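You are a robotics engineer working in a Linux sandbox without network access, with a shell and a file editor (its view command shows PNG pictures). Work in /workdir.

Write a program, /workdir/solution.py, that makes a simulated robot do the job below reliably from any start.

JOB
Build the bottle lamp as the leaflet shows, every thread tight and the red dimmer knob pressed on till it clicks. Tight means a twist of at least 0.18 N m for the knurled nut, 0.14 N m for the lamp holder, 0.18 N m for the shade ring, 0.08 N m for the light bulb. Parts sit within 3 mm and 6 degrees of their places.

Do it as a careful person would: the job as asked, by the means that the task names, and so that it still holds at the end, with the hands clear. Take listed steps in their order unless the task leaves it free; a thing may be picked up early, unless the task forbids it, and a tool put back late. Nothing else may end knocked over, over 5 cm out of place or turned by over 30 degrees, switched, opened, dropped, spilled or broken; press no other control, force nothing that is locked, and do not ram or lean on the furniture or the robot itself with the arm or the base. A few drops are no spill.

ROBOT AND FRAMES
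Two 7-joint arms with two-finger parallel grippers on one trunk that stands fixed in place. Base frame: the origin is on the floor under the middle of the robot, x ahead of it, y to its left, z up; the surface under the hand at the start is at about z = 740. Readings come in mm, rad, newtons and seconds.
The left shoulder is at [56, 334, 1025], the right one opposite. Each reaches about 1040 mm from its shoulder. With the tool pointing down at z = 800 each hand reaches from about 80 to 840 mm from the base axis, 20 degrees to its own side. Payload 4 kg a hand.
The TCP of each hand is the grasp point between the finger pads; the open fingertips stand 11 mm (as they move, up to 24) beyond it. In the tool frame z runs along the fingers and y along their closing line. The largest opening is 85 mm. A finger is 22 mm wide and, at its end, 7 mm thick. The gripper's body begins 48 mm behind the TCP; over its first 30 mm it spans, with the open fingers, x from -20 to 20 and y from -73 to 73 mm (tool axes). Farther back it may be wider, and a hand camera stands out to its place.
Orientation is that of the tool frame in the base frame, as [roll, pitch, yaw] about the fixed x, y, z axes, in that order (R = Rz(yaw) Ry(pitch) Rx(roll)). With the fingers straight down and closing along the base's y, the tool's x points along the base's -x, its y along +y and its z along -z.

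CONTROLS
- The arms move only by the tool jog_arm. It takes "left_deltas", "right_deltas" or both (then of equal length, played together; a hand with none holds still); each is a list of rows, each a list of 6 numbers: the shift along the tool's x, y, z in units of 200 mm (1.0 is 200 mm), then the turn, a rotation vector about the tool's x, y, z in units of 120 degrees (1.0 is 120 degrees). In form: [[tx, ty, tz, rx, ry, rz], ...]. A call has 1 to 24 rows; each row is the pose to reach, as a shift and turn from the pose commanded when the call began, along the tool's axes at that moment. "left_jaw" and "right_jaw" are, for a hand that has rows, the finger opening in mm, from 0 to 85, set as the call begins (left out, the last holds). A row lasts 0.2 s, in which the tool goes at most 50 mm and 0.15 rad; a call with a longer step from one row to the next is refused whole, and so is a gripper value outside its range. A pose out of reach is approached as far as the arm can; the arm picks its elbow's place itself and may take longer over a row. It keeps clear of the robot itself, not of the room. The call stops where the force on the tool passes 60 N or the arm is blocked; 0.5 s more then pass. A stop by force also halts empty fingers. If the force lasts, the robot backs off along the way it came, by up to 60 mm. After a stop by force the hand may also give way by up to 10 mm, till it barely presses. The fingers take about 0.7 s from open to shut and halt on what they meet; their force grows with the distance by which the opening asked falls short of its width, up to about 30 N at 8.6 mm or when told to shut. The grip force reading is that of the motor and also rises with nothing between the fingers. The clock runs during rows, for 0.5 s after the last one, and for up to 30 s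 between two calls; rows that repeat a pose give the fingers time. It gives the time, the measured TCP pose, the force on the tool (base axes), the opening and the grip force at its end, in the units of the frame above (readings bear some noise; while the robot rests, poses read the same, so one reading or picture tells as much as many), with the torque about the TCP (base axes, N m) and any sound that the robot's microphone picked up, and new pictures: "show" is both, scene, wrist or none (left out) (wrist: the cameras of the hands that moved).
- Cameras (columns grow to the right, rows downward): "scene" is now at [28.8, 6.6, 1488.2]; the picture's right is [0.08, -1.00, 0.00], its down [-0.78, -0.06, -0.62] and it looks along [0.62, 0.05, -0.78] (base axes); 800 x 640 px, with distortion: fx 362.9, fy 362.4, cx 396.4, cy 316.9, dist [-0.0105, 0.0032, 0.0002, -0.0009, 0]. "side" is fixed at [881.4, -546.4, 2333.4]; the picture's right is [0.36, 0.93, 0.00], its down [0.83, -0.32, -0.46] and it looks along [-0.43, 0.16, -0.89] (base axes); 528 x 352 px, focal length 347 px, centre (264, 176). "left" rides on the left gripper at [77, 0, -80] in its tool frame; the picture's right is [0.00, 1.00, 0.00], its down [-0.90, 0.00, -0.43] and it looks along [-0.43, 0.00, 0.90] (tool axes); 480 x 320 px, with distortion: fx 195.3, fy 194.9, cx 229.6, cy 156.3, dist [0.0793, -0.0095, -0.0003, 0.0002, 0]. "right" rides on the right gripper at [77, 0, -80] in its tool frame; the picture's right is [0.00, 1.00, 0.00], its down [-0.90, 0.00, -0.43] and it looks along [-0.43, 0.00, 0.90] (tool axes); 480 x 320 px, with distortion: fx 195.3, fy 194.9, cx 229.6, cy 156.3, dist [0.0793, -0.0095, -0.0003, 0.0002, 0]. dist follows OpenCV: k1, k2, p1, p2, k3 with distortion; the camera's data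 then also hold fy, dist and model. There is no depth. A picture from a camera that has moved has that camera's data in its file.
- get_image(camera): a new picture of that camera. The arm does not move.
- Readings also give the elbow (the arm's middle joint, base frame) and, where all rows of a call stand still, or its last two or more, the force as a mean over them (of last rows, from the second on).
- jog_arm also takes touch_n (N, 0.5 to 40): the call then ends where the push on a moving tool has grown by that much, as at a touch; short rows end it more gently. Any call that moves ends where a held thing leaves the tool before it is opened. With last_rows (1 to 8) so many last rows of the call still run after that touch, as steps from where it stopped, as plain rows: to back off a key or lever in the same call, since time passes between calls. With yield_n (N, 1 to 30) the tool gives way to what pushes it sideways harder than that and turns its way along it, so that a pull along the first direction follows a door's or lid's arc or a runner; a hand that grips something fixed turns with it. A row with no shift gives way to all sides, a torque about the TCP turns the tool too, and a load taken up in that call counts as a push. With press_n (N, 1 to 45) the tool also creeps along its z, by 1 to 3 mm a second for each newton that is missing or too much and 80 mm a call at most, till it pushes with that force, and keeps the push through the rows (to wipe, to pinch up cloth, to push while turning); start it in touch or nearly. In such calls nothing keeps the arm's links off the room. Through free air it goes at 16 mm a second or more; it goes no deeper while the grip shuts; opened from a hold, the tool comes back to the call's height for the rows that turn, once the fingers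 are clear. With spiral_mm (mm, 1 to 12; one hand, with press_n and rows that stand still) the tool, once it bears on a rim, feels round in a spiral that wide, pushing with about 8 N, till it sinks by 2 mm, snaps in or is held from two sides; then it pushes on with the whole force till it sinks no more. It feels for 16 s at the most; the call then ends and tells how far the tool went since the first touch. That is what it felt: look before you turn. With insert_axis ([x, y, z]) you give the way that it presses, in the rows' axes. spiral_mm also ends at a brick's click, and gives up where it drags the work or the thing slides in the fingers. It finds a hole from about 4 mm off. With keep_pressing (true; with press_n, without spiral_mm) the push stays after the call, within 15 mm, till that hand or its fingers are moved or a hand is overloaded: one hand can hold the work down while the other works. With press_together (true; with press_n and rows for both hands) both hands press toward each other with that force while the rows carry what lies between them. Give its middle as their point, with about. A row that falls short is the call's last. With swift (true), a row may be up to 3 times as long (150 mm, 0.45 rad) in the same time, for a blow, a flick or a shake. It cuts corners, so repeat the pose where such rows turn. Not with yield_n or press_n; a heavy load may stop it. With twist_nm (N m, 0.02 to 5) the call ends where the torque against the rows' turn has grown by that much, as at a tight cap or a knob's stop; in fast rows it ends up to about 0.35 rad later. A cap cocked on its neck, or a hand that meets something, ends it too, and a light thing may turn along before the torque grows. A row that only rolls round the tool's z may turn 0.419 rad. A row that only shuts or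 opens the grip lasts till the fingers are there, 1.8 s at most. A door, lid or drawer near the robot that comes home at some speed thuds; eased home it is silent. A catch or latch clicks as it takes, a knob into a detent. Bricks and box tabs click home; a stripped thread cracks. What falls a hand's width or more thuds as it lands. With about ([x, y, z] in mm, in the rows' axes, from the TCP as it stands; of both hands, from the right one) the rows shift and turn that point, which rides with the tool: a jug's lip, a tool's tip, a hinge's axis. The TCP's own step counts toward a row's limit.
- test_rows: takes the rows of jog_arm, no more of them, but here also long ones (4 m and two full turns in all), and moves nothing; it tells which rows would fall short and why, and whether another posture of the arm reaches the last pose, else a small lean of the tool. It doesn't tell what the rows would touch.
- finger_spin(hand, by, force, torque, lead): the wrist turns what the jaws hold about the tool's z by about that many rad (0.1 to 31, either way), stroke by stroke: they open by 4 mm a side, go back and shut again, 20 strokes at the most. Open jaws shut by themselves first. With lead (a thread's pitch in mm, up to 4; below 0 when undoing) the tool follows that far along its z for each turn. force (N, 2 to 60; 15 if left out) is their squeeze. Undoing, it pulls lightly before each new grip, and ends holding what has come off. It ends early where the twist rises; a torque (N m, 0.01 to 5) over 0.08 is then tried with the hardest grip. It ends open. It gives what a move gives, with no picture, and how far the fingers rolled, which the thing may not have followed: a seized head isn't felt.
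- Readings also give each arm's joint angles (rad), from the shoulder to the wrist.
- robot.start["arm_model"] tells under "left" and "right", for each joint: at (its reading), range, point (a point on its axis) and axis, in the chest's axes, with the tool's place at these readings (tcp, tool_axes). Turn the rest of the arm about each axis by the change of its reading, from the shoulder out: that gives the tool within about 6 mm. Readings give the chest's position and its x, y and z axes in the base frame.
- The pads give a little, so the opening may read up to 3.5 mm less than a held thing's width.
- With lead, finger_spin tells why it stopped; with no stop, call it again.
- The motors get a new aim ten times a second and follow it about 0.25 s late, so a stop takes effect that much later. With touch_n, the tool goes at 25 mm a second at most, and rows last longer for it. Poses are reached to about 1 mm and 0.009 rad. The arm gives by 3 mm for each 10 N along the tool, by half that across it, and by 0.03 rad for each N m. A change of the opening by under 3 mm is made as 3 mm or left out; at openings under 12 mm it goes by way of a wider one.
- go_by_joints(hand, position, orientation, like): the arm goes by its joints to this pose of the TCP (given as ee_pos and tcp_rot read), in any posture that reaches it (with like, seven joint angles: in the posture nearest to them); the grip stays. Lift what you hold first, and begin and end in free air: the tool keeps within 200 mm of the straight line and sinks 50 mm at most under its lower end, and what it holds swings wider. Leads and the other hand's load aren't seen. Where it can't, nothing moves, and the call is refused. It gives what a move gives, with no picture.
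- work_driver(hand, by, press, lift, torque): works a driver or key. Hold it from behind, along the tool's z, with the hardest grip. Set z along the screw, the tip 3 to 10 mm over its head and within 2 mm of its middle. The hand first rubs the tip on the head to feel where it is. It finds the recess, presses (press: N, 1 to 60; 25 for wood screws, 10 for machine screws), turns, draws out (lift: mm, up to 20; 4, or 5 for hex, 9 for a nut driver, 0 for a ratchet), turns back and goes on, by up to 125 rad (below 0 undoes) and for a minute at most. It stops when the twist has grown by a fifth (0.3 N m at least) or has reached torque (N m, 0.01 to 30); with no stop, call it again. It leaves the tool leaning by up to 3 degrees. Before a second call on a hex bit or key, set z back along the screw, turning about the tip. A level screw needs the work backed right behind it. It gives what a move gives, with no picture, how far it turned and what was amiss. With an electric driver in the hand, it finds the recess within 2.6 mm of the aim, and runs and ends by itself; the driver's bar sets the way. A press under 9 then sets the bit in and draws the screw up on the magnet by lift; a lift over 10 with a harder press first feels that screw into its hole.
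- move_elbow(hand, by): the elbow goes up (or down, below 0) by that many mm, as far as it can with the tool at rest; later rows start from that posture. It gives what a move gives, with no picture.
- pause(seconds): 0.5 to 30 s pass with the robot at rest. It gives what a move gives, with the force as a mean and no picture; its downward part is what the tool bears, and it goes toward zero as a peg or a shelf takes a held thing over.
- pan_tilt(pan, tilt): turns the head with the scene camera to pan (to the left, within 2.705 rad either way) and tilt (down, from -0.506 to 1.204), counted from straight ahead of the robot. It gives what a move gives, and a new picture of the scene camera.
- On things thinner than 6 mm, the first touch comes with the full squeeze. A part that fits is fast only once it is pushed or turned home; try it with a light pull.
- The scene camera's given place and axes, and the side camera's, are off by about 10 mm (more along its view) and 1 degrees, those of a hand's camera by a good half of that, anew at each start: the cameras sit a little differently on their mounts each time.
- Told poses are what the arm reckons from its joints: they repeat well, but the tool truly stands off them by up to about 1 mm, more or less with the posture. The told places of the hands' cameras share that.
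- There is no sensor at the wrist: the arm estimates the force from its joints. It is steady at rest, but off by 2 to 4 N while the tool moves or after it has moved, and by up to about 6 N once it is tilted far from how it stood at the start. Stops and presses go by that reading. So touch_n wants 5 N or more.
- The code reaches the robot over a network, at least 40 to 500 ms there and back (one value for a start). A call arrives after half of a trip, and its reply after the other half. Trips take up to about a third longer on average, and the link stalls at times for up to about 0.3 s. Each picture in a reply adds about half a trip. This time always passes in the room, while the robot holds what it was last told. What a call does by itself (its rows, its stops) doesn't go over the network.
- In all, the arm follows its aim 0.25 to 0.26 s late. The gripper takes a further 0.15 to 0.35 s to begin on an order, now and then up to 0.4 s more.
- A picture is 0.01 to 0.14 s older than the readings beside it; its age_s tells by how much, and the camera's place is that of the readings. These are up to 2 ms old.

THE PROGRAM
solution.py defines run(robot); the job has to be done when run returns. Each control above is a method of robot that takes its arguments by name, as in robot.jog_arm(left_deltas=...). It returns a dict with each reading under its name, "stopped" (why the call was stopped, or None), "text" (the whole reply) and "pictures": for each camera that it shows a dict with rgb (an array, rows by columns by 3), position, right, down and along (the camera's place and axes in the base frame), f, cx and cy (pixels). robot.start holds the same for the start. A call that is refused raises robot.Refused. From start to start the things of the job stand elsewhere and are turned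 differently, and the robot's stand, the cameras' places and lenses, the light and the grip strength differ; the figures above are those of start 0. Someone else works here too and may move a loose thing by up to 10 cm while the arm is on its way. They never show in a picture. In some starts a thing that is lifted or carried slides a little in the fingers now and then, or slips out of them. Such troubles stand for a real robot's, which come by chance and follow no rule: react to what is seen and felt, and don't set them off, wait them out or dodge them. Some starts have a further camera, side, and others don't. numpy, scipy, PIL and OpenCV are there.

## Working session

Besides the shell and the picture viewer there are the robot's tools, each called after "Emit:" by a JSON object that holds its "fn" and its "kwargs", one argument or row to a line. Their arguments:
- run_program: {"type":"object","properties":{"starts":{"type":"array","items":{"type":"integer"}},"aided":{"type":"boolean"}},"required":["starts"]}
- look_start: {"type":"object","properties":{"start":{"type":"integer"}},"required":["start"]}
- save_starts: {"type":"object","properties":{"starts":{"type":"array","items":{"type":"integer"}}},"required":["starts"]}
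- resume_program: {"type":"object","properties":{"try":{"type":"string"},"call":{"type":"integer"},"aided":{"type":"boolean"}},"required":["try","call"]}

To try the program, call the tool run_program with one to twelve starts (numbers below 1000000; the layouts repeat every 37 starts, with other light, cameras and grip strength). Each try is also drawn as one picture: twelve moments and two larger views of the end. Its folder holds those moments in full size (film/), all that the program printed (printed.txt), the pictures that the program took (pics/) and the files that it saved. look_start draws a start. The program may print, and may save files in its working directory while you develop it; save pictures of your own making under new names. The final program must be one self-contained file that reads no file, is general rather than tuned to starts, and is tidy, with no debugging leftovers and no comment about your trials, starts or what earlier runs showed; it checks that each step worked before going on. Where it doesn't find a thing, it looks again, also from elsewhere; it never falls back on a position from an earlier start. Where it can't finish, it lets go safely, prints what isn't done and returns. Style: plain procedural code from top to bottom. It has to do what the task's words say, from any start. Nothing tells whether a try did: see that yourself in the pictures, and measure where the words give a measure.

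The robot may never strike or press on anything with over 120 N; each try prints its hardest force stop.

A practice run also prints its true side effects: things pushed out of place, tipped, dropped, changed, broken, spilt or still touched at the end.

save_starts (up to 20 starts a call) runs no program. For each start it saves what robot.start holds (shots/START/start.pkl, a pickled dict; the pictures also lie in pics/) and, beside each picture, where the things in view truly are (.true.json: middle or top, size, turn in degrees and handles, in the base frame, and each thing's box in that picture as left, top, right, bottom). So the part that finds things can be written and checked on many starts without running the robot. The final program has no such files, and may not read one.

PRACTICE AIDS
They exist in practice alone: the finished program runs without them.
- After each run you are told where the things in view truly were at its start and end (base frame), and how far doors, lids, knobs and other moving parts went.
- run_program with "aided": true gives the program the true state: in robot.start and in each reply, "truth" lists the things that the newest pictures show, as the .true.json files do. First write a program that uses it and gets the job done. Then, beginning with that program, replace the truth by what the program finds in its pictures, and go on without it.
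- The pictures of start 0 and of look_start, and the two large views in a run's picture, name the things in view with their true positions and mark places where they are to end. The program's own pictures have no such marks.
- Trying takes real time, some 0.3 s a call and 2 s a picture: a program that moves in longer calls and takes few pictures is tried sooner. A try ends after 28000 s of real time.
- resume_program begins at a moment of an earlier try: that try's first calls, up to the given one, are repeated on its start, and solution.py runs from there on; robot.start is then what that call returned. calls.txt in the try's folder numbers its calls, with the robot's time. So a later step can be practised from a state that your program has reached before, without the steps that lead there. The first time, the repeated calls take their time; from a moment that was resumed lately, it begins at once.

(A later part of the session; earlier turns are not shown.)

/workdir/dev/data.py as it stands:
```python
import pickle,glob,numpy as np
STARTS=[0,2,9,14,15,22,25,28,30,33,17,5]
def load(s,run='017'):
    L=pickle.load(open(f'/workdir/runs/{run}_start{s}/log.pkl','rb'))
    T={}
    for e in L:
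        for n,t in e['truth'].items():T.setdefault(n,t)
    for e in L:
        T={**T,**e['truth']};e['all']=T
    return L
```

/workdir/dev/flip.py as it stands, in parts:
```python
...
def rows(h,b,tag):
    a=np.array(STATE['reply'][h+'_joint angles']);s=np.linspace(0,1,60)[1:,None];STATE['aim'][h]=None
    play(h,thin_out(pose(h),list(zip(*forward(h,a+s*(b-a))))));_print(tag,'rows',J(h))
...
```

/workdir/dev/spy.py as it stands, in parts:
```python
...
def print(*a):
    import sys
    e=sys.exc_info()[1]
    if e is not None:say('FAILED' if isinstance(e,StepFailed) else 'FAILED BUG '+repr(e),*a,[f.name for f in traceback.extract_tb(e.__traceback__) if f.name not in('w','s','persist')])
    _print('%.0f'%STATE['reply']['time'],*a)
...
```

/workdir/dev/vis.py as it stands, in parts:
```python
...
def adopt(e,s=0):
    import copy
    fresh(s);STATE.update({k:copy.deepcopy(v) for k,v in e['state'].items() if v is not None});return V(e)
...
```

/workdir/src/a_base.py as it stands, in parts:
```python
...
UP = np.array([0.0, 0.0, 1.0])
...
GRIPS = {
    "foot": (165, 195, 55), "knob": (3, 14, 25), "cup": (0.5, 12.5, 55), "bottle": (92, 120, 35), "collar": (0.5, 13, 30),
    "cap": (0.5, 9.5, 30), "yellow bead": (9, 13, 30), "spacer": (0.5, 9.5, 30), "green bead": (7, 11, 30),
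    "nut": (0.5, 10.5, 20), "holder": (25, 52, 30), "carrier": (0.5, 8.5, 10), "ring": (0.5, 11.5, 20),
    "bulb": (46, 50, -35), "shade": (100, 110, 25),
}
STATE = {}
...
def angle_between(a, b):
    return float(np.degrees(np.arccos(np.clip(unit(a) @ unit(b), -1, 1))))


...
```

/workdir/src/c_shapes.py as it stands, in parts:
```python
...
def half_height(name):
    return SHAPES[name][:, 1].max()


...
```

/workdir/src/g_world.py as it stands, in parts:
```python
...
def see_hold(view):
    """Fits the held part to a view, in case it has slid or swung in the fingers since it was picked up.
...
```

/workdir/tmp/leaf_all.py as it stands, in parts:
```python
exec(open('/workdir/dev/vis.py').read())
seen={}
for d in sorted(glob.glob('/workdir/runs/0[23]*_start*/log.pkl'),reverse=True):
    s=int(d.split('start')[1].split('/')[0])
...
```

Emit:
{"fn": "run_program", "kwargs": {
  "starts": [122,123,124,125,127,128,129,130,131,133,134,135]
}}

```text
start 122: the program ran to its end; ended at 1336 s after 462 calls; force stops 0; side effects: none; picture: runs/034_start122/film.png
truly, at the start (base frame, mm): lamp foot middle [571.0, -33.0, 863.0], turned 59.0 degrees; brass foot cup middle [454.0, 124.0, 755.0], turned 170.0 degrees; drilled bottle middle [701.0, 153.0, 809.0], turned -54.0 degrees; twine collar middle [589.0, 350.0, 756.0], turned -21.0 degrees; brass neck cap middle [482.0, 230.0, 755.0], turned 37.0 degrees; yellow wooden bead middle [520.0, 322.0, 760.0], turned 147.0 degrees; white spacer middle [603.0, 266.0, 754.0], turned -150.0 degrees; green wooden bead middle [705.0, 371.0, 758.0], turned 142.0 degrees; shade carrier middle [539.0, -378.0, 755.0], turned -143.0 degrees; lamp shade middle [753.0, -401.0, 807.0], turned 61.0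 degrees; knurled nut middle [652.0, 353.0, 754.0], turned -76.0 degrees; lamp holder middle [697.0, -237.0, 768.0], turned -157.0 degrees; shade ring middle [787.0, -222.0, 755.0], turned -90.0 degrees; light bulb middle [555.0, -220.0, 765.0], turned -46.0 degrees; dimmer knob middle [722.0, -64.0, 757.0], turned -11.0 degrees; lamp project board middle [622.0, -28.0, 752.0], turned -90.0 degrees
truly, at the end (base frame, mm): lamp foot middle [571.0, -32.0, 863.0], turned 59.0 degrees; brass foot cup middle [572.0, -32.0, 783.0], turned -175.0 degrees; drilled bottle middle [572.0, -32.0, 842.0], turned -69.0 degrees; twine collar middle [573.0, -32.0, 881.0], turned -15.0 degrees; brass neck cap middle [572.0, -32.0, 900.0], turned 36.0 degrees; yellow wooden bead middle [571.0, -32.0, 918.0], turned 153.0 degrees; shade carrier middle [571.0, -32.0, 999.0], turned 60.0 degrees; lamp shade middle [570.0, -33.0, 1053.0], turned 151.0 degrees; lamp holder middle [571.0, -32.0, 996.0], turned -93.0 degrees; light bulb middle [571.0, -32.0, 1037.0], turned -104.0 degrees; dimmer knob middle [616.0, -59.0, 785.0], turned -12.0 degrees
knob: it has not clicked home
The lamp is built.

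start 123: the program ran to its end; ended at 1461 s after 501 calls; force stops 0; side effects: none; picture: runs/034_start123/film.png
truly, at the start (base frame, mm): lamp foot middle [605.0, 83.0, 863.0], turned -42.0 degrees; brass foot cup middle [521.0, 272.0, 755.0], turned -67.0 degrees; drilled bottle middle [622.0, 232.0, 809.0], turned -90.0 degrees; twine collar middle [353.0, 372.0, 756.0], turned 161.0 degrees; brass neck cap middle [614.0, 414.0, 755.0], turned -98.0 degrees; yellow wooden bead middle [417.0, 278.0, 760.0], turned -116.0 degrees; white spacer middle [486.0, 355.0, 754.0], turned 106.0 degrees; green wooden bead middle [476.0, 461.0, 758.0], turned -33.0 degrees; shade carrier middle [383.0, -263.0, 755.0], turned -91.0 degrees; lamp shade middle [666.0, -327.0, 805.0], turned 44.0 degrees; knurled nut middle [567.0, 494.0, 754.0], turned 180.0 degrees; lamp holder middle [434.0, -129.0, 768.0], turned 76.0 degrees; shade ring middle [425.0, -6.0, 755.0], turned 177.0 degrees; light bulb middle [492.0, -78.0, 783.0], turned -90.0 degrees; dimmer knob middle [540.0, -81.0, 757.0], turned 161.0 degrees; lamp project board middle [522.0, 72.0, 752.0], turned -90.0 degrees
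truly, at the end (base frame, mm): lamp foot middle [608.0, 83.0, 863.0], turned -40.0 degrees; brass foot cup middle [607.0, 83.0, 783.0], turned -62.0 degrees; drilled bottle middle [607.0, 82.0, 842.0], turned -52.0 degrees; twine collar middle [607.0, 83.0, 881.0], turned -108.0 degrees; brass neck cap middle [607.0, 83.0, 900.0], turned 87.0 degrees; yellow wooden bead middle [607.0, 82.0, 918.0], turned -126.0 degrees; white spacer middle [608.0, 83.0, 934.0], turned 34.0 degrees; green wooden bead middle [608.0, 82.0, 948.0], turned 136.0 degrees; shade carrier middle [607.0, 83.0, 999.0], turned 46.0 degrees; lamp shade middle [608.0, 83.0, 1053.0], turned 139.0 degrees; knurled nut middle [608.0, 83.0, 962.0], turned 2.0 degrees; lamp holder middle [608.0, 83.0, 996.0], turned -86.0 degrees; shade ring middle [608.0, 83.0, 1007.0], turned 64.0 degrees; light bulb middle [608.0, 83.0, 1037.0], turned -139.0 degrees; dimmer knob middle [574.0, 43.0, 785.0], turned 134.0 degrees
collar: there is no way to pick it up
The lamp is built.

start 124: the program ran to its end; ended at 1276 s after 467 calls; force stops 0; side effects: none; picture: runs/034_start124/film.png
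truly, at the start (base frame, mm): lamp foot middle [537.0, 49.0, 863.0], turned 84.0 degrees; brass foot cup middle [410.0, 365.0, 755.0], turned 8.0 degrees; drilled bottle middle [623.0, 233.0, 809.0], turned 151.0 degrees; twine collar middle [517.0, 211.0, 756.0], turned -177.0 degrees; brass neck cap middle [407.0, 238.0, 755.0], turned -25.0 degrees; yellow wooden bead middle [592.0, 344.0, 760.0], turned -35.0 degrees; white spacer middle [585.0, 399.0, 754.0], turned -8.0 degrees; green wooden bead middle [359.0, 292.0, 758.0], turned 25.0 degrees; shade carrier middle [438.0, -353.0, 755.0], turned 113.0 degrees; lamp shade middle [658.0, -324.0, 807.0], turned 50.0 degrees; knurled nut middle [543.0, 382.0, 754.0], turned 6.0 degrees; lamp holder middle [369.0, -61.0, 768.0], turned -84.0 degrees; shade ring middle [552.0, -178.0, 755.0], turned -90.0 degrees; light bulb middle [481.0, -195.0, 765.0], turned -69.0 degrees; dimmer knob middle [434.0, -63.0, 757.0], turned 94.0 degrees; lamp project board middle [522.0, 22.0, 752.0], turned -90.0 degrees
truly, at the end (base frame, mm): lamp foot middle [538.0, 50.0, 863.0], turned 84.0 degrees; brass foot cup middle [538.0, 50.0, 783.0], turned 29.0 degrees; drilled bottle middle [538.0, 50.0, 842.0], turned 177.0 degrees; twine collar middle [538.0, 50.0, 881.0], turned -175.0 degrees; brass neck cap middle [538.0, 49.0, 900.0], turned -19.0 degrees; yellow wooden bead middle [538.0, 49.0, 918.0], turned 99.0 degrees; white spacer middle [538.0, 50.0, 934.0], turned -1.0 degrees; green wooden bead middle [538.0, 50.0, 948.0], turned 2.0 degrees; shade carrier middle [538.0, 50.0, 999.0], turned -12.0 degrees; lamp shade middle [539.0, 49.0, 1053.0], turned -7.0 degrees; knurled nut middle [538.0, 50.0, 962.0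], turned -40.0 degrees; lamp holder middle [538.0, 50.0, 996.0], turned -80.0 degrees; shade ring middle [538.0, 50.0, 1007.0], turned -127.0 degrees; light bulb middle [538.0, 50.0, 1037.0], turned 126.0 degrees; dimmer knob middle [589.0, 44.0, 785.0], turned 133.0 degrees; painted t-shirt middle [690.0, 607.0, 772.0], its own corners (two of the hem, then the upper outer ends) [[611.0, 602.0, 741.0], [683.0, 611.0, 741.0], [739.0, 508.0, 741.0], [635.0, 683.0, 741.0]], the middle of its top edge [774.0, 584.0, 745.0], 21% lying open
The lamp is built.

start 125: the program ran to its end; ended at 1331 s after 470 calls; force stops 0; side effects: none; picture: runs/034_start125/film.png
truly, at the start (base frame, mm): lamp foot middle [557.0, 8.0, 863.0], turned 85.0 degrees; brass foot cup middle [539.0, 184.0, 755.0], turned -172.0 degrees; drilled bottle middle [606.0, 278.0, 809.0], turned 151.0 degrees; twine collar middle [608.0, 416.0, 756.0], turned -171.0 degrees; brass neck cap middle [665.0, 391.0, 755.0], turned 121.0 degrees; yellow wooden bead middle [527.0, 299.0, 760.0], turned -131.0 degrees; white spacer middle [615.0, 341.0, 754.0], turned 98.0 degrees; green wooden bead middle [517.0, 384.0, 758.0], turned -93.0 degrees; shade carrier middle [449.0, -305.0, 755.0], turned 126.0 degrees; lamp shade middle [733.0, -369.0, 805.0], turned 36.0 degrees; knurled nut middle [432.0, 335.0, 754.0], turned 101.0 degrees; lamp holder middle [411.0, -33.0, 768.0], turned 94.0 degrees; shade ring middle [732.0, -184.0, 755.0], turned 60.0 degrees; light bulb middle [577.0, -121.0, 771.0], turned -53.0 degrees; dimmer knob middle [714.0, 73.0, 757.0], turned -27.0 degrees; lamp project board middle [572.0, 22.0, 752.0], turned -90.0 degrees
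truly, at the end (base frame, mm): lamp foot middle [557.0, 8.0, 863.0], turned 85.0 degrees; brass foot cup middle [557.0, 9.0, 783.0], turned 152.0 degrees; drilled bottle middle [558.0, 8.0, 842.0], turned 147.0 degrees; twine collar middle [557.0, 8.0, 881.0], turned -9.0 degrees; brass neck cap middle [558.0, 8.0, 900.0], turned 85.0 degrees; yellow wooden bead middle [558.0, 8.0, 918.0], turned 24.0 degrees; shade carrier middle [558.0, 8.0, 999.0], turned 79.0 degrees; lamp shade middle [556.0, 8.0, 1053.0], turned 84.0 degrees; lamp holder middle [557.0, 8.0, 996.0], turned 64.0 degrees; shade ring middle [557.0, 8.0, 1007.0], turned 131.0 degrees; light bulb middle [557.0, 8.0, 1037.0], turned -93.0 degrees
The lamp is built.

start 127: the program ran to its end; ended at 1461 s after 508 calls; force stops 0; side effects: none; picture: runs/034_start127/film.png
truly, at the start (base frame, mm): lamp foot middle [548.0, -30.0, 863.0], turned -90.0 degrees; brass foot cup middle [406.0, 364.0, 755.0], turned -93.0 degrees; drilled bottle middle [487.0, 384.0, 809.0], turned -123.0 degrees; twine collar middle [621.0, 161.0, 756.0], turned -113.0 degrees; brass neck cap middle [483.0, 119.0, 755.0], turned -85.0 degrees; yellow wooden bead middle [542.0, 307.0, 760.0], turned 84.0 degrees; white spacer middle [478.0, 289.0, 754.0], turned 83.0 degrees; green wooden bead middle [545.0, 225.0, 758.0], turned -105.0 degrees; shade carrier middle [398.0, -320.0, 755.0], turned 35.0 degrees; lamp shade middle [613.0, -407.0, 807.0], turned -64.0 degrees; knurled nut middle [404.0, 186.0, 754.0], turned -94.0 degrees; lamp holder middle [347.0, 14.0, 761.0], turned -139.0 degrees; shade ring middle [626.0, -222.0, 755.0], turned 79.0 degrees; light bulb middle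 [677.0, -49.0, 765.0], turned -81.0 degrees; dimmer knob middle [491.0, -143.0, 757.0], turned -134.0 degrees; lamp project board middle [528.0, -30.0, 752.0], turned -90.0 degrees
truly, at the end (base frame, mm): lamp foot middle [548.0, -30.0, 863.0], turned -90.0 degrees; brass foot cup middle [548.0, -29.0, 783.0], turned -79.0 degrees; drilled bottle middle [549.0, -29.0, 842.0], turned -153.0 degrees; twine collar middle [549.0, -29.0, 881.0], turned 58.0 degrees; brass neck cap middle [549.0, -29.0, 900.0], turned -99.0 degrees; yellow wooden bead middle [549.0, -30.0, 918.0], turned -112.0 degrees; white spacer middle [548.0, -30.0, 934.0], turned 81.0 degrees; green wooden bead middle [548.0, -30.0, 948.0], turned -92.0 degrees; shade carrier middle [549.0, -29.0, 999.0], turned -91.0 degrees; lamp shade middle [548.0, -29.0, 1053.0], turned -90.0 degrees; knurled nut middle [548.0, -30.0, 962.0], turned -69.0 degrees; lamp holder middle [548.0, -30.0, 996.0], turned 87.0 degrees; shade ring middle [548.0, -30.0, 1007.0], turned 9.0 degrees; light bulb middle [548.0, -30.0, 1037.0], turned 133.0 degrees; dimmer knob middle [496.0, -30.0, 785.0], turned -104.0 degrees; painted t-shirt middle [690.0, 557.0, 772.0], its own corners (two of the hem, then the upper outer ends) [[611.0, 552.0, 741.0], [683.0, 561.0, 741.0], [739.0, 458.0, 741.0], [635.0, 633.0, 741.0]], the middle of its top edge [774.0, 534.0, 745.0], 21% lying open
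collar: it is no longer where it was
The lamp is built.

start 128: the program ran to its end; ended at 1377 s after 456 calls; force stops 0; side effects: none; picture: runs/034_start128/film.png
truly, at the start (base frame, mm): lamp foot middle [458.0, -33.0, 863.0], turned -69.0 degrees; brass foot cup middle [602.0, 148.0, 755.0], turned -116.0 degrees; drilled bottle middle [602.0, 306.0, 809.0], turned 104.0 degrees; twine collar middle [364.0, 187.0, 756.0], turned 63.0 degrees; brass neck cap middle [567.0, 229.0, 755.0], turned -83.0 degrees; yellow wooden bead middle [461.0, 376.0, 760.0], turned 159.0 degrees; white spacer middle [471.0, 146.0, 754.0], turned 45.0 degrees; green wooden bead middle [409.0, 131.0, 758.0], turned 83.0 degrees; shade carrier middle [387.0, -331.0, 755.0], turned -106.0 degrees; lamp shade middle [602.0, -381.0, 807.0], turned -94.0 degrees; knurled nut middle [394.0, 360.0, 754.0], turned 170.0 degrees; lamp holder middle [411.0, -168.0, 775.0], turned -89.0 degrees; shade ring middle [355.0, -181.0, 755.0], turned 86.0 degrees; light bulb middle [687.0, -58.0, 763.0], turned 15.0 degrees; dimmer knob middle [620.0, -95.0, 757.0], turned -93.0 degrees; lamp project board middle [519.0, -17.0, 752.0], turned -89.0 degrees
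truly, at the end (base frame, mm): lamp foot middle [460.0, -30.0, 863.0], turned -66.0 degrees; brass foot cup middle [460.0, -30.0, 783.0], turned -122.0 degrees; drilled bottle middle [460.0, -30.0, 842.0], turned 110.0 degrees; twine collar middle [460.0, -30.0, 881.0], turned 50.0 degrees; brass neck cap middle [460.0, -30.0, 900.0], turned -106.0 degrees; yellow wooden bead middle [460.0, -30.0, 918.0], turned 115.0 degrees; white spacer middle [461.0, -30.0, 934.0], turned 34.0 degrees; green wooden bead middle [460.0, -30.0, 948.0], turned 93.0 degrees; shade carrier middle [459.0, -30.0, 999.0], turned -162.0 degrees; lamp shade middle [460.0, -29.0, 1053.0], turned -157.0 degrees; knurled nut middle [460.0, -30.0, 962.0], turned -172.0 degrees; lamp holder middle [460.0, -30.0, 996.0], turned 161.0 degrees; shade ring middle [460.0, -30.0, 1007.0], turned 10.0 degrees; light bulb middle [460.0, -30.0, 1037.0], turned -89.0 degrees; dimmer knob middle [412.0, -51.0, 785.0], turned 155.0 degrees; painted t-shirt middle [690.0, 557.0, 772.0], its own corners (two of the hem, then the upper outer ends) [[611.0, 552.0, 741.0], [683.0, 561.0, 741.0], [739.0, 458.0, 741.0], [635.0, 633.0, 741.0]], the middle of its top edge [774.0, 534.0, 745.0], 21% lying open
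The lamp is built.

start 129: the program ran to its end; ended at 1285 s after 482 calls; force stops 0; side effects: none; picture: runs/034_start129/film.png
truly, at the start (base frame, mm): lamp foot middle [486.0, 49.0, 863.0], turned -180.0 degrees; brass foot cup middle [531.0, 414.0, 755.0], turned 178.0 degrees; drilled bottle middle [457.0, 452.0, 809.0], turned -178.0 degrees; twine collar middle [365.0, 428.0, 756.0], turned 138.0 degrees; brass neck cap middle [527.0, 486.0, 755.0], turned 33.0 degrees; yellow wooden bead middle [346.0, 221.0, 760.0], turned -31.0 degrees; white spacer middle [563.0, 291.0, 754.0], turned 146.0 degrees; green wooden bead middle [416.0, 361.0, 758.0], turned -74.0 degrees; shade carrier middle [372.0, -284.0, 755.0], turned 35.0 degrees; lamp shade middle [613.0, -318.0, 805.0], turned 101.0 degrees; knurled nut middle [326.0, 315.0, 754.0], turned -138.0 degrees; lamp holder middle [365.0, 15.0, 768.0], turned -57.0 degrees; shade ring middle [583.0, -126.0, 755.0], turned -135.0 degrees; light bulb middle [385.0, -140.0, 765.0], turned -128.0 degrees; dimmer knob middle [528.0, -90.0, 757.0], turned -162.0 degrees; lamp project board middle [467.0, 72.0, 752.0], turned -90.0 degrees
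truly, at the end (base frame, mm): lamp foot middle [486.0, 49.0, 863.0], turned -180.0 degrees; brass foot cup middle [487.0, 48.0, 783.0], turned -46.0 degrees; drilled bottle middle [486.0, 49.0, 842.0], turned -14.0 degrees; twine collar middle [487.0, 49.0, 881.0], turned -176.0 degrees; brass neck cap middle [486.0, 49.0, 900.0], turned 167.0 degrees; yellow wooden bead middle [486.0, 49.0, 918.0], turned -17.0 degrees; green wooden bead middle [486.0, 48.0, 948.0], turned 78.0 degrees; shade carrier middle [486.0, 48.0, 999.0], turned -93.0 degrees; lamp shade middle [486.0, 49.0, 1053.0], turned 180.0 degrees; knurled nut middle [486.0, 49.0, 962.0], turned -77.0 degrees; lamp holder middle [486.0, 49.0, 996.0], turned -10.0 degrees; shade ring middle [486.0, 49.0, 1007.0], turned -158.0 degrees; light bulb middle [486.0, 49.0, 1037.0], turned 41.0 degrees; dimmer knob middle [486.0, 101.0, 785.0], turned -164.0 degrees; checked tea towel middle [661.0, -511.0, 761.0], its own corners [[789.0, -499.0, 742.0], [668.0, -439.0, 742.0], [607.0, -571.0, 741.0], [648.0, -572.0, 742.0]], 17% lying open; painted t-shirt middle [640.0, 657.0, 772.0], its own corners (two of the hem, then the upper outer ends) [[561.0, 652.0, 741.0], [633.0, 661.0, 741.0], [689.0, 558.0, 741.0], [585.0, 733.0, 741.0]], the middle of its top edge [724.0, 634.0, 745.0], 21% lying open
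foot: the dimmer is not to be seen
knob: it is no longer where it was
The lamp is built.

start 130: the program ran to its end; ended at 1470 s after 502 calls; force stops 0; side effects: none; picture: runs/034_start130/film.png
truly, at the start (base frame, mm): lamp foot middle [538.0, 72.0, 863.0], turned 57.0 degrees; brass foot cup middle [593.0, 493.0, 755.0], turned -17.0 degrees; drilled bottle middle [658.0, 324.0, 809.0], turned -42.0 degrees; twine collar middle [480.0, 461.0, 756.0], turned 126.0 degrees; brass neck cap middle [416.0, 259.0, 755.0], turned -147.0 degrees; yellow wooden bead middle [427.0, 357.0, 760.0], turned -126.0 degrees; white spacer middle [529.0, 344.0, 754.0], turned 103.0 degrees; green wooden bead middle [492.0, 395.0, 758.0], turned 46.0 degrees; shade carrier middle [481.0, -254.0, 755.0], turned -160.0 degrees; lamp shade middle [662.0, -298.0, 807.0], turned -16.0 degrees; knurled nut middle [622.0, 248.0, 754.0], turned -62.0 degrees; lamp holder middle [391.0, -58.0, 761.0], turned -125.0 degrees; shade ring middle [398.0, 109.0, 754.0], turned -68.0 degrees; light bulb middle [509.0, -99.0, 771.0], turned -126.0 degrees; dimmer knob middle [727.0, -6.0, 757.0], turned 55.0 degrees; lamp project board middle [572.0, 72.0, 752.0], turned -90.0 degrees
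truly, at the end (base frame, mm): lamp foot middle [538.0, 72.0, 863.0], turned 57.0 degrees; brass foot cup middle [537.0, 72.0, 783.0], turned 146.0 degrees; drilled bottle middle [538.0, 71.0, 842.0], turned -60.0 degrees; twine collar middle [538.0, 71.0, 881.0], turned 90.0 degrees; brass neck cap middle [538.0, 71.0, 900.0], turned -136.0 degrees; yellow wooden bead middle [537.0, 71.0, 918.0], turned -10.0 degrees; white spacer middle [537.0, 72.0, 934.0], turned -110.0 degrees; green wooden bead middle [538.0, 72.0, 948.0], turned -48.0 degrees; shade carrier middle [538.0, 72.0, 999.0], turned -35.0 degrees; lamp shade middle [539.0, 72.0, 1053.0], turned -32.0 degrees; knurled nut middle [538.0, 72.0, 962.0], turned -49.0 degrees; lamp holder middle [538.0, 72.0, 996.0], turned -53.0 degrees; shade ring middle [538.0, 72.0, 1007.0], turned 39.0 degrees; light bulb middle [538.0, 72.0, 1037.0], turned -85.0 degrees; dimmer knob middle [582.0, 43.0, 785.0], turned 12.0 degrees
carrier: it slipped out of the fingers
The lamp is built.

start 131: the program ran to its end; ended at 1319 s after 463 calls; force stops 0; side effects: none; picture: runs/034_start131/film.png
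truly, at the start (base frame, mm): lamp foot middle [468.0, 50.0, 863.0], turned -50.0 degrees; brass foot cup middle [570.0, 339.0, 755.0], turned 23.0 degrees; drilled bottle middle [554.0, 212.0, 809.0], turned 54.0 degrees; twine collar middle [323.0, 357.0, 756.0], turned -16.0 degrees; brass neck cap middle [449.0, 300.0, 755.0], turned -30.0 degrees; yellow wooden bead middle [385.0, 381.0, 760.0], turned -135.0 degrees; white spacer middle [452.0, 443.0, 754.0], turned 135.0 degrees; green wooden bead middle [445.0, 222.0, 758.0], turned -38.0 degrees; shade carrier middle [363.0, -316.0, 755.0], turned 139.0 degrees; lamp shade middle [562.0, -340.0, 807.0], turned 68.0 degrees; knurled nut middle [312.0, 268.0, 754.0], turned -93.0 degrees; lamp holder middle [313.0, -43.0, 767.0], turned 174.0 degrees; shade ring middle [591.0, -171.0, 755.0], turned 48.0 degrees; light bulb middle [496.0, -138.0, 765.0], turned -127.0 degrees; dimmer knob middle [609.0, -24.0, 757.0], turned 156.0 degrees; lamp project board middle [472.0, 29.0, 752.0], turned -90.0 degrees
truly, at the end (base frame, mm): lamp foot middle [468.0, 50.0, 863.0], turned -50.0 degrees; brass foot cup middle [468.0, 50.0, 783.0], turned 3.0 degrees; drilled bottle middle [468.0, 51.0, 842.0], turned -161.0 degrees; twine collar middle [468.0, 50.0, 881.0], turned 48.0 degrees; brass neck cap middle [468.0, 50.0, 900.0], turned -66.0 degrees; yellow wooden bead middle [468.0, 50.0, 918.0], turned -11.0 degrees; white spacer middle [469.0, 51.0, 934.0], turned 100.0 degrees; green wooden bead middle [469.0, 51.0, 948.0], turned -15.0 degrees; shade carrier middle [469.0, 50.0, 999.0], turned 39.0 degrees; lamp shade middle [469.0, 49.0, 1053.0], turned 40.0 degrees; knurled nut middle [468.0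, 50.0, 962.0], turned 96.0 degrees; lamp holder middle [468.0, 50.0, 996.0], turned -123.0 degrees; shade ring middle [468.0, 50.0, 1007.0], turned 145.0 degrees; light bulb middle [468.0, 50.0, 1037.0], turned 125.0 degrees; dimmer knob middle [428.0, 17.0, 785.0], turned 167.0 degrees; painted t-shirt middle [640.0, 606.0, 772.0], its own corners (two of the hem, then the upper outer ends) [[561.0, 602.0, 741.0], [633.0, 610.0, 741.0], [689.0, 508.0, 741.0], [585.0, 683.0, 741.0]], the middle of its top edge [724.0, 584.0, 745.0], 21% lying open
The lamp is built.

start 133: the program ran to its end; ended at 1445 s after 513 calls; force stops 0; side effects: none; picture: runs/034_start133/film.png
truly, at the start (base frame, mm): lamp foot middle [504.0, 55.0, 863.0], turned 176.0 degrees; brass foot cup middle [619.0, 220.0, 755.0], turned -40.0 degrees; drilled bottle middle [619.0, 461.0, 809.0], turned 12.0 degrees; twine collar middle [527.0, 349.0, 756.0], turned -84.0 degrees; brass neck cap middle [454.0, 401.0, 755.0], turned 7.0 degrees; yellow wooden bead middle [532.0, 447.0, 760.0], turned 45.0 degrees; white spacer middle [341.0, 271.0, 750.0], turned -87.0 degrees; green wooden bead middle [580.0, 376.0, 758.0], turned 25.0 degrees; shade carrier middle [466.0, -286.0, 755.0], turned 37.0 degrees; lamp shade middle [677.0, -314.0, 805.0], turned -160.0 degrees; knurled nut middle [385.0, 396.0, 754.0], turned -135.0 degrees; lamp holder middle [576.0, -160.0, 768.0], turned -131.0 degrees; shade ring middle [353.0, 140.0, 755.0], turned 68.0 degrees; light bulb middle [652.0, 120.0, 765.0], turned 111.0 degrees; dimmer knob middle [635.0, -20.0, 757.0], turned -154.0 degrees; lamp project board middle [522.0, 72.0, 752.0], turned -90.0 degrees
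truly, at the end (base frame, mm): lamp foot middle [500.0, 56.0, 863.0], turned 175.0 degrees; brass foot cup middle [500.0, 55.0, 783.0], turned -44.0 degrees; drilled bottle middle [500.0, 55.0, 842.0], turned 2.0 degrees; twine collar middle [500.0, 55.0, 881.0], turned 44.0 degrees; brass neck cap middle [501.0, 55.0, 900.0], turned 135.0 degrees; yellow wooden bead middle [501.0, 56.0, 918.0], turned -27.0 degrees; shade carrier middle [501.0, 56.0, 999.0], turned -12.0 degrees; lamp shade middle [502.0, 56.0, 1053.0], turned -98.0 degrees; lamp holder middle [500.0, 56.0, 996.0], turned -102.0 degrees; light bulb middle [500.0, 56.0, 1037.0], turned 74.0 degrees; dimmer knob middle [505.0, 107.0, 785.0], turned 153.0 degrees
spacer: it slipped out of the fingers
shade: it slipped out of the fingers
shade: it is no longer where it was
The lamp is built.

start 134: the program ran to its end; ended at 1362 s after 498 calls; force stops 0; side effects: none; picture: runs/034_start134/film.png
truly, at the start (base frame, mm): lamp foot middle [592.0, 122.0, 863.0], turned -90.0 degrees; brass foot cup middle [614.0, 290.0, 755.0], turned -113.0 degrees; drilled bottle middle [636.0, 371.0, 809.0], turned -3.0 degrees; twine collar middle [445.0, 483.0, 756.0], turned -31.0 degrees; brass neck cap middle [664.0, 452.0, 755.0], turned 162.0 degrees; yellow wooden bead middle [466.0, 391.0, 760.0], turned 0.0 degrees; white spacer middle [421.0, 357.0, 754.0], turned -17.0 degrees; green wooden bead middle [532.0, 435.0, 758.0], turned 129.0 degrees; shade carrier middle [449.0, -259.0, 755.0], turned 10.0 degrees; lamp shade middle [660.0, -272.0, 807.0], turned 22.0 degrees; knurled nut middle [426.0, 261.0, 754.0], turned -120.0 degrees; lamp holder middle [461.0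, 3.0, 768.0], turned 44.0 degrees; shade ring middle [629.0, -81.0, 755.0], turned 0.0 degrees; light bulb middle [723.0, 123.0, 765.0], turned -62.0 degrees; dimmer knob middle [689.0, 30.0, 757.0], turned 5.0 degrees; lamp project board middle [572.0, 122.0, 752.0], turned -90.0 degrees
truly, at the end (base frame, mm): lamp foot middle [592.0, 122.0, 863.0], turned -90.0 degrees; brass foot cup middle [592.0, 121.0, 783.0], turned -24.0 degrees; drilled bottle middle [593.0, 122.0, 842.0], turned -18.0 degrees; twine collar middle [593.0, 122.0, 881.0], turned -108.0 degrees; brass neck cap middle [592.0, 122.0, 900.0], turned 161.0 degrees; yellow wooden bead middle [592.0, 121.0, 918.0], turned -21.0 degrees; white spacer middle [592.0, 121.0, 934.0], turned -107.0 degrees; green wooden bead middle [592.0, 121.0, 948.0], turned 97.0 degrees; shade carrier middle [593.0, 121.0, 999.0], turned -92.0 degrees; lamp shade middle [592.0, 121.0, 1053.0], turned 2.0 degrees; knurled nut middle [592.0, 122.0, 962.0], turned -169.0 degrees; lamp holder middle [592.0, 122.0, 996.0], turned -87.0 degrees; shade ring middle [592.0, 122.0, 1007.0], turned 107.0 degrees; light bulb middle [592.0, 122.0, 1037.0], turned -154.0 degrees; dimmer knob middle [540.0, 122.0, 785.0], turned 154.0 degrees
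green bead: it is no longer where it was
The lamp is built.

start 135: the program ran to its end; ended at 2451 s after 975 calls; force stops 0; side effects: bl bulb on the floor; picture: runs/034_start135/film.png
truly, at the start (base frame, mm): lamp foot middle [467.0, 46.0, 863.0], turned -87.0 degrees; brass foot cup middle [357.0, 388.0, 755.0], turned -89.0 degrees; drilled bottle middle [486.0, 164.0, 809.0], turned 2.0 degrees; twine collar middle [516.0, 281.0, 756.0], turned -156.0 degrees; brass neck cap middle [275.0, 313.0, 755.0], turned -72.0 degrees; yellow wooden bead middle [400.0, 255.0, 760.0], turned -61.0 degrees; white spacer middle [500.0, 233.0, 754.0], turned 171.0 degrees; green wooden bead middle [280.0, 262.0, 758.0], turned -78.0 degrees; shade carrier middle [316.0, -274.0, 755.0], turned -36.0 degrees; lamp shade middle [564.0, -394.0, 805.0], turned -29.0 degrees; knurled nut middle [254.0, 191.0, 754.0], turned -116.0 degrees; lamp holder middle [264.0, 95.0, 768.0], turned -115.0 degrees; shade ring middle [472.0, -192.0, 755.0], turned -157.0 degrees; light bulb middle [578.0, -97.0, 763.0], turned 14.0 degrees; dimmer knob middle [463.0, -97.0, 757.0], turned -55.0 degrees; lamp leaflet middle [807.0, 167.0, 873.0], turned -88.0 degrees
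truly, at the end (base frame, mm): lamp foot middle [468.0, 47.0, 863.0], turned -86.0 degrees; brass foot cup middle [469.0, 47.0, 783.0], turned -70.0 degrees; drilled bottle middle [468.0, 47.0, 842.0], turned 22.0 degrees; twine collar middle [469.0, 47.0, 881.0], turned -6.0 degrees; brass neck cap middle [468.0, 47.0, 900.0], turned -88.0 degrees; yellow wooden bead middle [469.0, 47.0, 918.0], turned -27.0 degrees; white spacer middle [469.0, 47.0, 934.0], turned -20.0 degrees; green wooden bead middle [469.0, 47.0, 948.0], turned -74.0 degrees; shade carrier middle [468.0, 46.0, 999.0], turned 178.0 degrees; lamp shade middle [564.0, -394.0, 805.0], turned -29.0 degrees; knurled nut middle [468.0, 47.0, 962.0], turned 172.0 degrees; lamp holder middle [468.0, 47.0, 996.0], turned -78.0 degrees; shade ring middle [468.0, 47.0, 1007.0], turned -39.0 degrees; light bulb middle [529.0, -99.0, 16.0], turned -53.0 degrees; dimmer knob middle [416.0, 43.0, 785.0], turned 115.0 degrees; painted t-shirt middle [590.0, 606.0, 772.0], its own corners (two of the hem, then the upper outer ends) [[511.0, 602.0, 741.0], [583.0, 610.0, 741.0], [639.0, 508.0, 741.0], [535.0, 683.0, 741.0]], the middle of its top edge [674.0, 584.0, 745.0], 21% lying open
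bulb: it does not sit right on the lamp
bulb: it is nowhere to be seen
bulb: it is nowhere to be seen
bulb: it is nowhere to be seen
bulb: it is nowhere to be seen
bulb: it is nowhere to be seen
bulb: it is nowhere to be seen
bulb: it is nowhere to be seen
Not done: bulb, shade
```

```bash
cd /workdir && export OMP_NUM_THREADS=1 && python3 - <<'E'
import json,glob,os,cv2,numpy as np
d='/workdir/runs/034_start135/'
calls=[l.split() for l in open(d+'calls.txt') if l[0].isdigit()]
last=max(int(c[0]) for c in calls if c[3]=='finger_spin')
print(' | '.join(' '.join([c[0],c[1],c[3]]) for c in calls[last-1:last+45]))
before=sum(c[3]=='get_image' and int(c[0])<last for c in calls);total=sum(c[3]=='get_image' for c in calls)
files=sorted(glob.glob(d+'pics/*.json'),key=lambda f:int(os.path.basename(f).split('_')[0]));files=files[len(files)-total:]
ims=[]
for f in files[before+1:before+10]:
    im=cv2.imread(f[:-5]+'.png');c=json.load(open(f));print(os.path.basename(f),c['position'],c['along']);cv2.putText(im,os.path.basename(f)[:-5],(4,16),0,0.6,(0,0,255),2);ims.append(im)
cv2.imwrite('tmp/o.png',np.vstack([np.hstack(ims[i:i+3]) for i in range(0,9,3)]))
E
```

```text
410 1244.3 finger_spin | 411 1245.6 jog_arm | 412 1246.7 jog_arm | 413 1248.7 jog_arm | 414 1250.4 jog_arm | 415 1250.8 get_image | 416 1254.0 jog_arm | 417 1254.3 get_image | 418 1259.9 jog_arm | 419 1261.5 jog_arm | 420 1265.4 jog_arm | 421 1267.1 jog_arm | 422 1267.5 get_image | 423 1269.9 jog_arm | 424 1270.3 get_image | 425 1272.6 jog_arm | 426 1273.0 get_image | 427 1274.8 jog_arm | 428 1276.7 jog_arm | 429 1279.3 jog_arm | 430 1281.5 jog_arm | 431 1283.0 jog_arm | 432 1286.7 jog_arm | 433 1290.2 jog_arm | 434 1291.8 jog_arm | 435 1292.3 get_image | 436 1301.6 jog_arm | 437 1302.7 jog_arm | 438 1304.7 jog_arm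 | 439 1306.2 jog_arm | 440 1316.5 jog_arm | 441 1318.0 jog_arm | 442 1319.4 jog_arm | 443 1319.8 get_image | 444 1328.1 jog_arm | 445 1329.2 jog_arm | 446 1331.2 jog_arm | 447 1332.7 jog_arm | 448 1338.0 jog_arm | 449 1339.1 jog_arm | 450 1341.1 jog_arm | 451 1343.1 jog_arm | 452 1343.6 get_image | 453 1352.9 jog_arm | 454 1355.0 jog_arm | 455 1356.5 jog_arm
470_left.json [639.4, 6.5, 932.5] [-0.2911, -0.5055, -0.8122]
475_right.json [640.5, -94.5, 908.6] [-0.4171, -0.0249, -0.9086]
477_right.json [645.8, -97.8, 909.0] [-0.4407, 0.0026, -0.8977]
479_right.json [642.3, -99.9, 909.3] [-0.4139, 0.0203, -0.9101]
489_right.json [472.9, -64.8, 1046.0] [0.225, 0.9699, 0.0931]
497_right.json [473.4, -65.6, 1044.8] [0.2171, 0.9707, 0.1024]
506_right.json [472.6, -66.2, 1045.7] [0.2186, 0.9703, 0.1042]
516_right.json [497.7, -123.8, 1161.3] [-0.1432, 0.801, -0.5812]
521_left.json [499.1, 214.4, 1156.7] [-0.1411, -0.8018, -0.5808]
```

View /workdir/tmp/o.png

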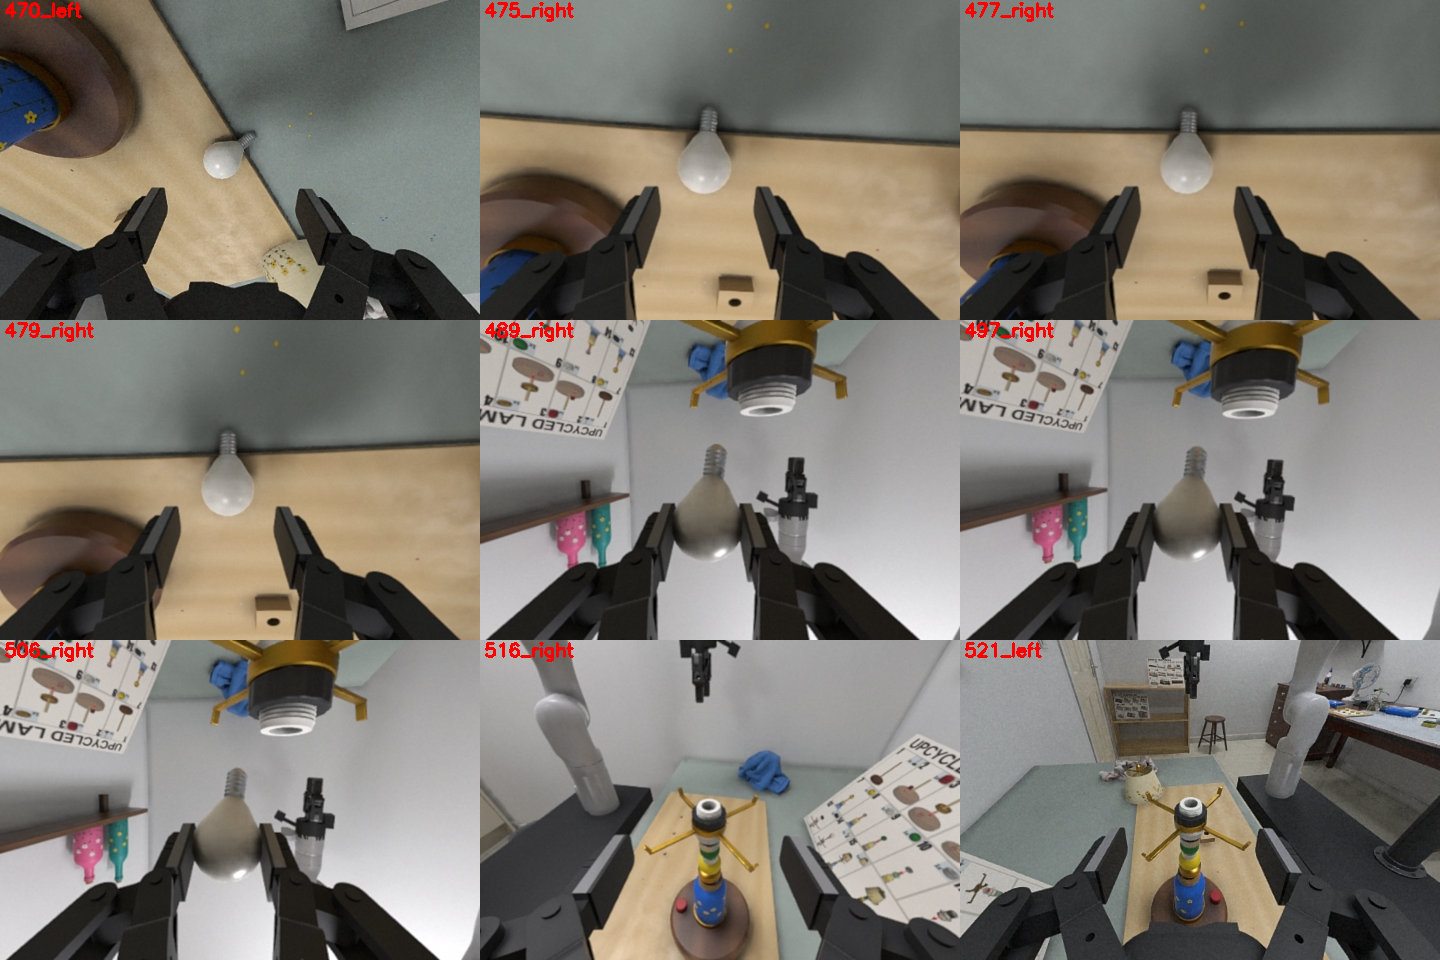

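```bash
cd /workdir && export OMP_NUM_THREADS=1 OPENBLAS_NUM_THREADS=1 && cp -r src src_bak7 && cat > tmp/bulbcases.py <<'E'
exec(open('/workdir/dev/vis.py').read())
out=[];plans=[]
for d in sorted(glob.glob('/workdir/runs/0[23]*_start*/log.pkl')):
    L=pickle.load(open(d,'rb'));tag=d.split('runs/')[1].split('/')[0].replace('_start',':')
    first=True
    for k,e in enumerate(L):
        if e['step']!='bulb':continue
        if e['ctx'][-1:]==['line_up'] and L[k-1]['ctx'][-1:]==['pick']:out.append((tag+'#%d'%k,e))
        if e['ctx'][-1:]==['pick'] and first:plans.append((tag+'#%d'%k,e));first=False
pickle.dump((out,plans),open('/workdir/tmp/bulbcases.pkl','wb'));print(len(out),len(plans))
E
python3 tmp/bulbcases.py
cat > tmp/bulbtilt.py <<'E'
exec(open('/workdir/dev/vis.py').read())
cases,_=pickle.load(open('/workdir/tmp/bulbcases.pkl','rb'))
out=np.mean(GRIPS['bulb'][:2])-half_height('bulb');rows=[]
for tag,e in cases:
    v=adopt(e);pose=lambda h:v['tool'];h=STATE['held'][v['hand']]
    phi=np.degrees(np.arctan2(h['axis'][0],-h['axis'][2]))
    if not -75<phi<-15:continue
    res=[]
    for off in (0,-11,11,-22,22):
        v=adopt(e);h=STATE['held'][v['hand']];h.setdefault('stood',False)
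        ax=Rotation.from_rotvec([0,np.radians(off),0]).apply(h['axis']);h['centre']=h['centre']+out*(h['axis']-ax);h['axis']=ax
        try:res.append('%3.0f'%angle_between(see_hold(v)['axis'],UP))
        except StepFailed:res.append('  X')
    rows.append((round(phi),tag,e['all']['light bulb']['tilt'],' '.join(res)))
for r in sorted(rows):print('%4d %-11s true %2d | %s'%r)
E
python3 tmp/bulbtilt.py; grep -h "lower_part" -B3 runs/0{22,31,32}_start*/detail.txt | grep "lower_part.*underside 10[012]" | awk '{print $3,$5}' | grep -v " 100[0-7]" | tr '\n' ' '
```

```text
52 49
 -70 021:19#71   true  5 |   2  11  11  23  21
 -70 021:6#81    true  2 |   0  12  11  22  25
 -70 022:23#68   true  3 |   2  11  11  22  22
 -70 022:23#73   true  1 |   4  11  11  23  22
 -70 022:29#71   true  1 |   1  11  12  23  22
 -70 022:32#71   true  2 |   0  12  11  22  23
 -70 030:34#122  true  1 |   3  11  12  23  22
 -70 031:13#88   true  1 |   0  11  12  22  22
 -70 032:52#71   true  8 |   3  11  12  15  24
 -70 032:58#74   true  3 |   4  12  12  24  22
 -70 032:71#70   true  2 |   1  11  12  23  22
 -60 032:70#70   true  2 |   1  11  10  22  22
 -50 021:20#74   true  0 |   1  11  11  23  22
 -50 022:18#69   true  1 |   2  12   6  21  22
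 -50 022:27#72   true  1 |   1  12  11  23  22
 -50 022:31#74   true  1 |   1  12   7  20  21
 -50 032:65#71   true  8 |   6  14  12  22  21
 -50 032:68#70   true  0 |   2  11  10  23  23
 -40 021:15#71   true  1 |   1  11  11  22  22
 -40 021:25#68   true  2 |   4  12  10  22  22
 -40 021:33#71   true  3 |   5  11  12  22  23
 -40 022:11#68   true  5 |   3  11   3  21  22
 -40 022:16#74   true  2 |   2  11   6  22   1
 -40 022:24#74   true  1 |   1  10  11  22  22
 -40 031:0#102   true  1 |   1  11   2  22  22
 -40 032:40#70   true  1 |   3  11  11  22  24
 -40 032:45#68   true  1 |   1  12  11  24  22
 -40 032:47#69   true  3 |   2  10  11  22  22
 -30 021:12#68   true  1 |   1  13  11  27  23
 -30 021:28#77   true 10 |   8  14  11  21  22
 -30 021:30#73   true  5 |   6  11  12  22  23
 -30 022:21#70   true  1 |   1  10  10  22  22
 -30 031:0#88    true  9 |   8  10  10   X  25
 -30 031:35#88   true  3 |   2  10  10  27  21
 -30 031:36#89   true  4 |   3  11   3  22  22
 -30 031:5#91    true  2 |   3  11  11  22  25
 -30 032:44#68   true  1 |   1  12  11  22   1
True 1011.7 True 1010.8 True 1012.3 True 1011.6 True 1011.3 True 1012.3 True 1011.6 True 1011.1 True 1012.4 True 1011.9 True 1009.1 True 1011.8 True 1011.0 True 1011.3 True 1011.5 True 1012.8 True 1011.5 True 1011.8 True 1010.0 True 1010.9 True 1011.3 True 1010.6 True 1011.3 True 1014.1 True 1010.6 True 1010.9 True 1011.7 True 1011.4 True 1008.2 True 1012.4 
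```

```bash
cd /workdir && md5sum solution.py tmp/final_v1.py && wc -l src/* && diff -r src src_bak7 && echo same; cat mk.sh; ls
```

```text
5cc89d5c22e77ecca0e29f9615c9b35e  solution.py
5cc89d5c22e77ecca0e29f9615c9b35e  tmp/final_v1.py
   116 src/a_base.py
   413 src/b_motion.py
   170 src/c_shapes.py
   286 src/d_vision.py
   116 src/e_calib.py
   263 src/f_find.py
   315 src/g_world.py
   225 src/h_plan.py
   386 src/i_steps.py
  2290 total
same
#!/bin/bash
# ./mk.sh            -> final program;   ./mk.sh dev/spy.py [more] -> with development additions
cat src/[a-z]_*.py "$@" > solution.py && python3 -c "compile(open('solution.py').read(),'solution.py','exec')"
dev
mk.sh
pics
runs
shots
solution.py
src
src_bak1
src_bak2
src_bak3
src_bak4
src_bak5
src_bak6
src_bak7
start0
tmp
```

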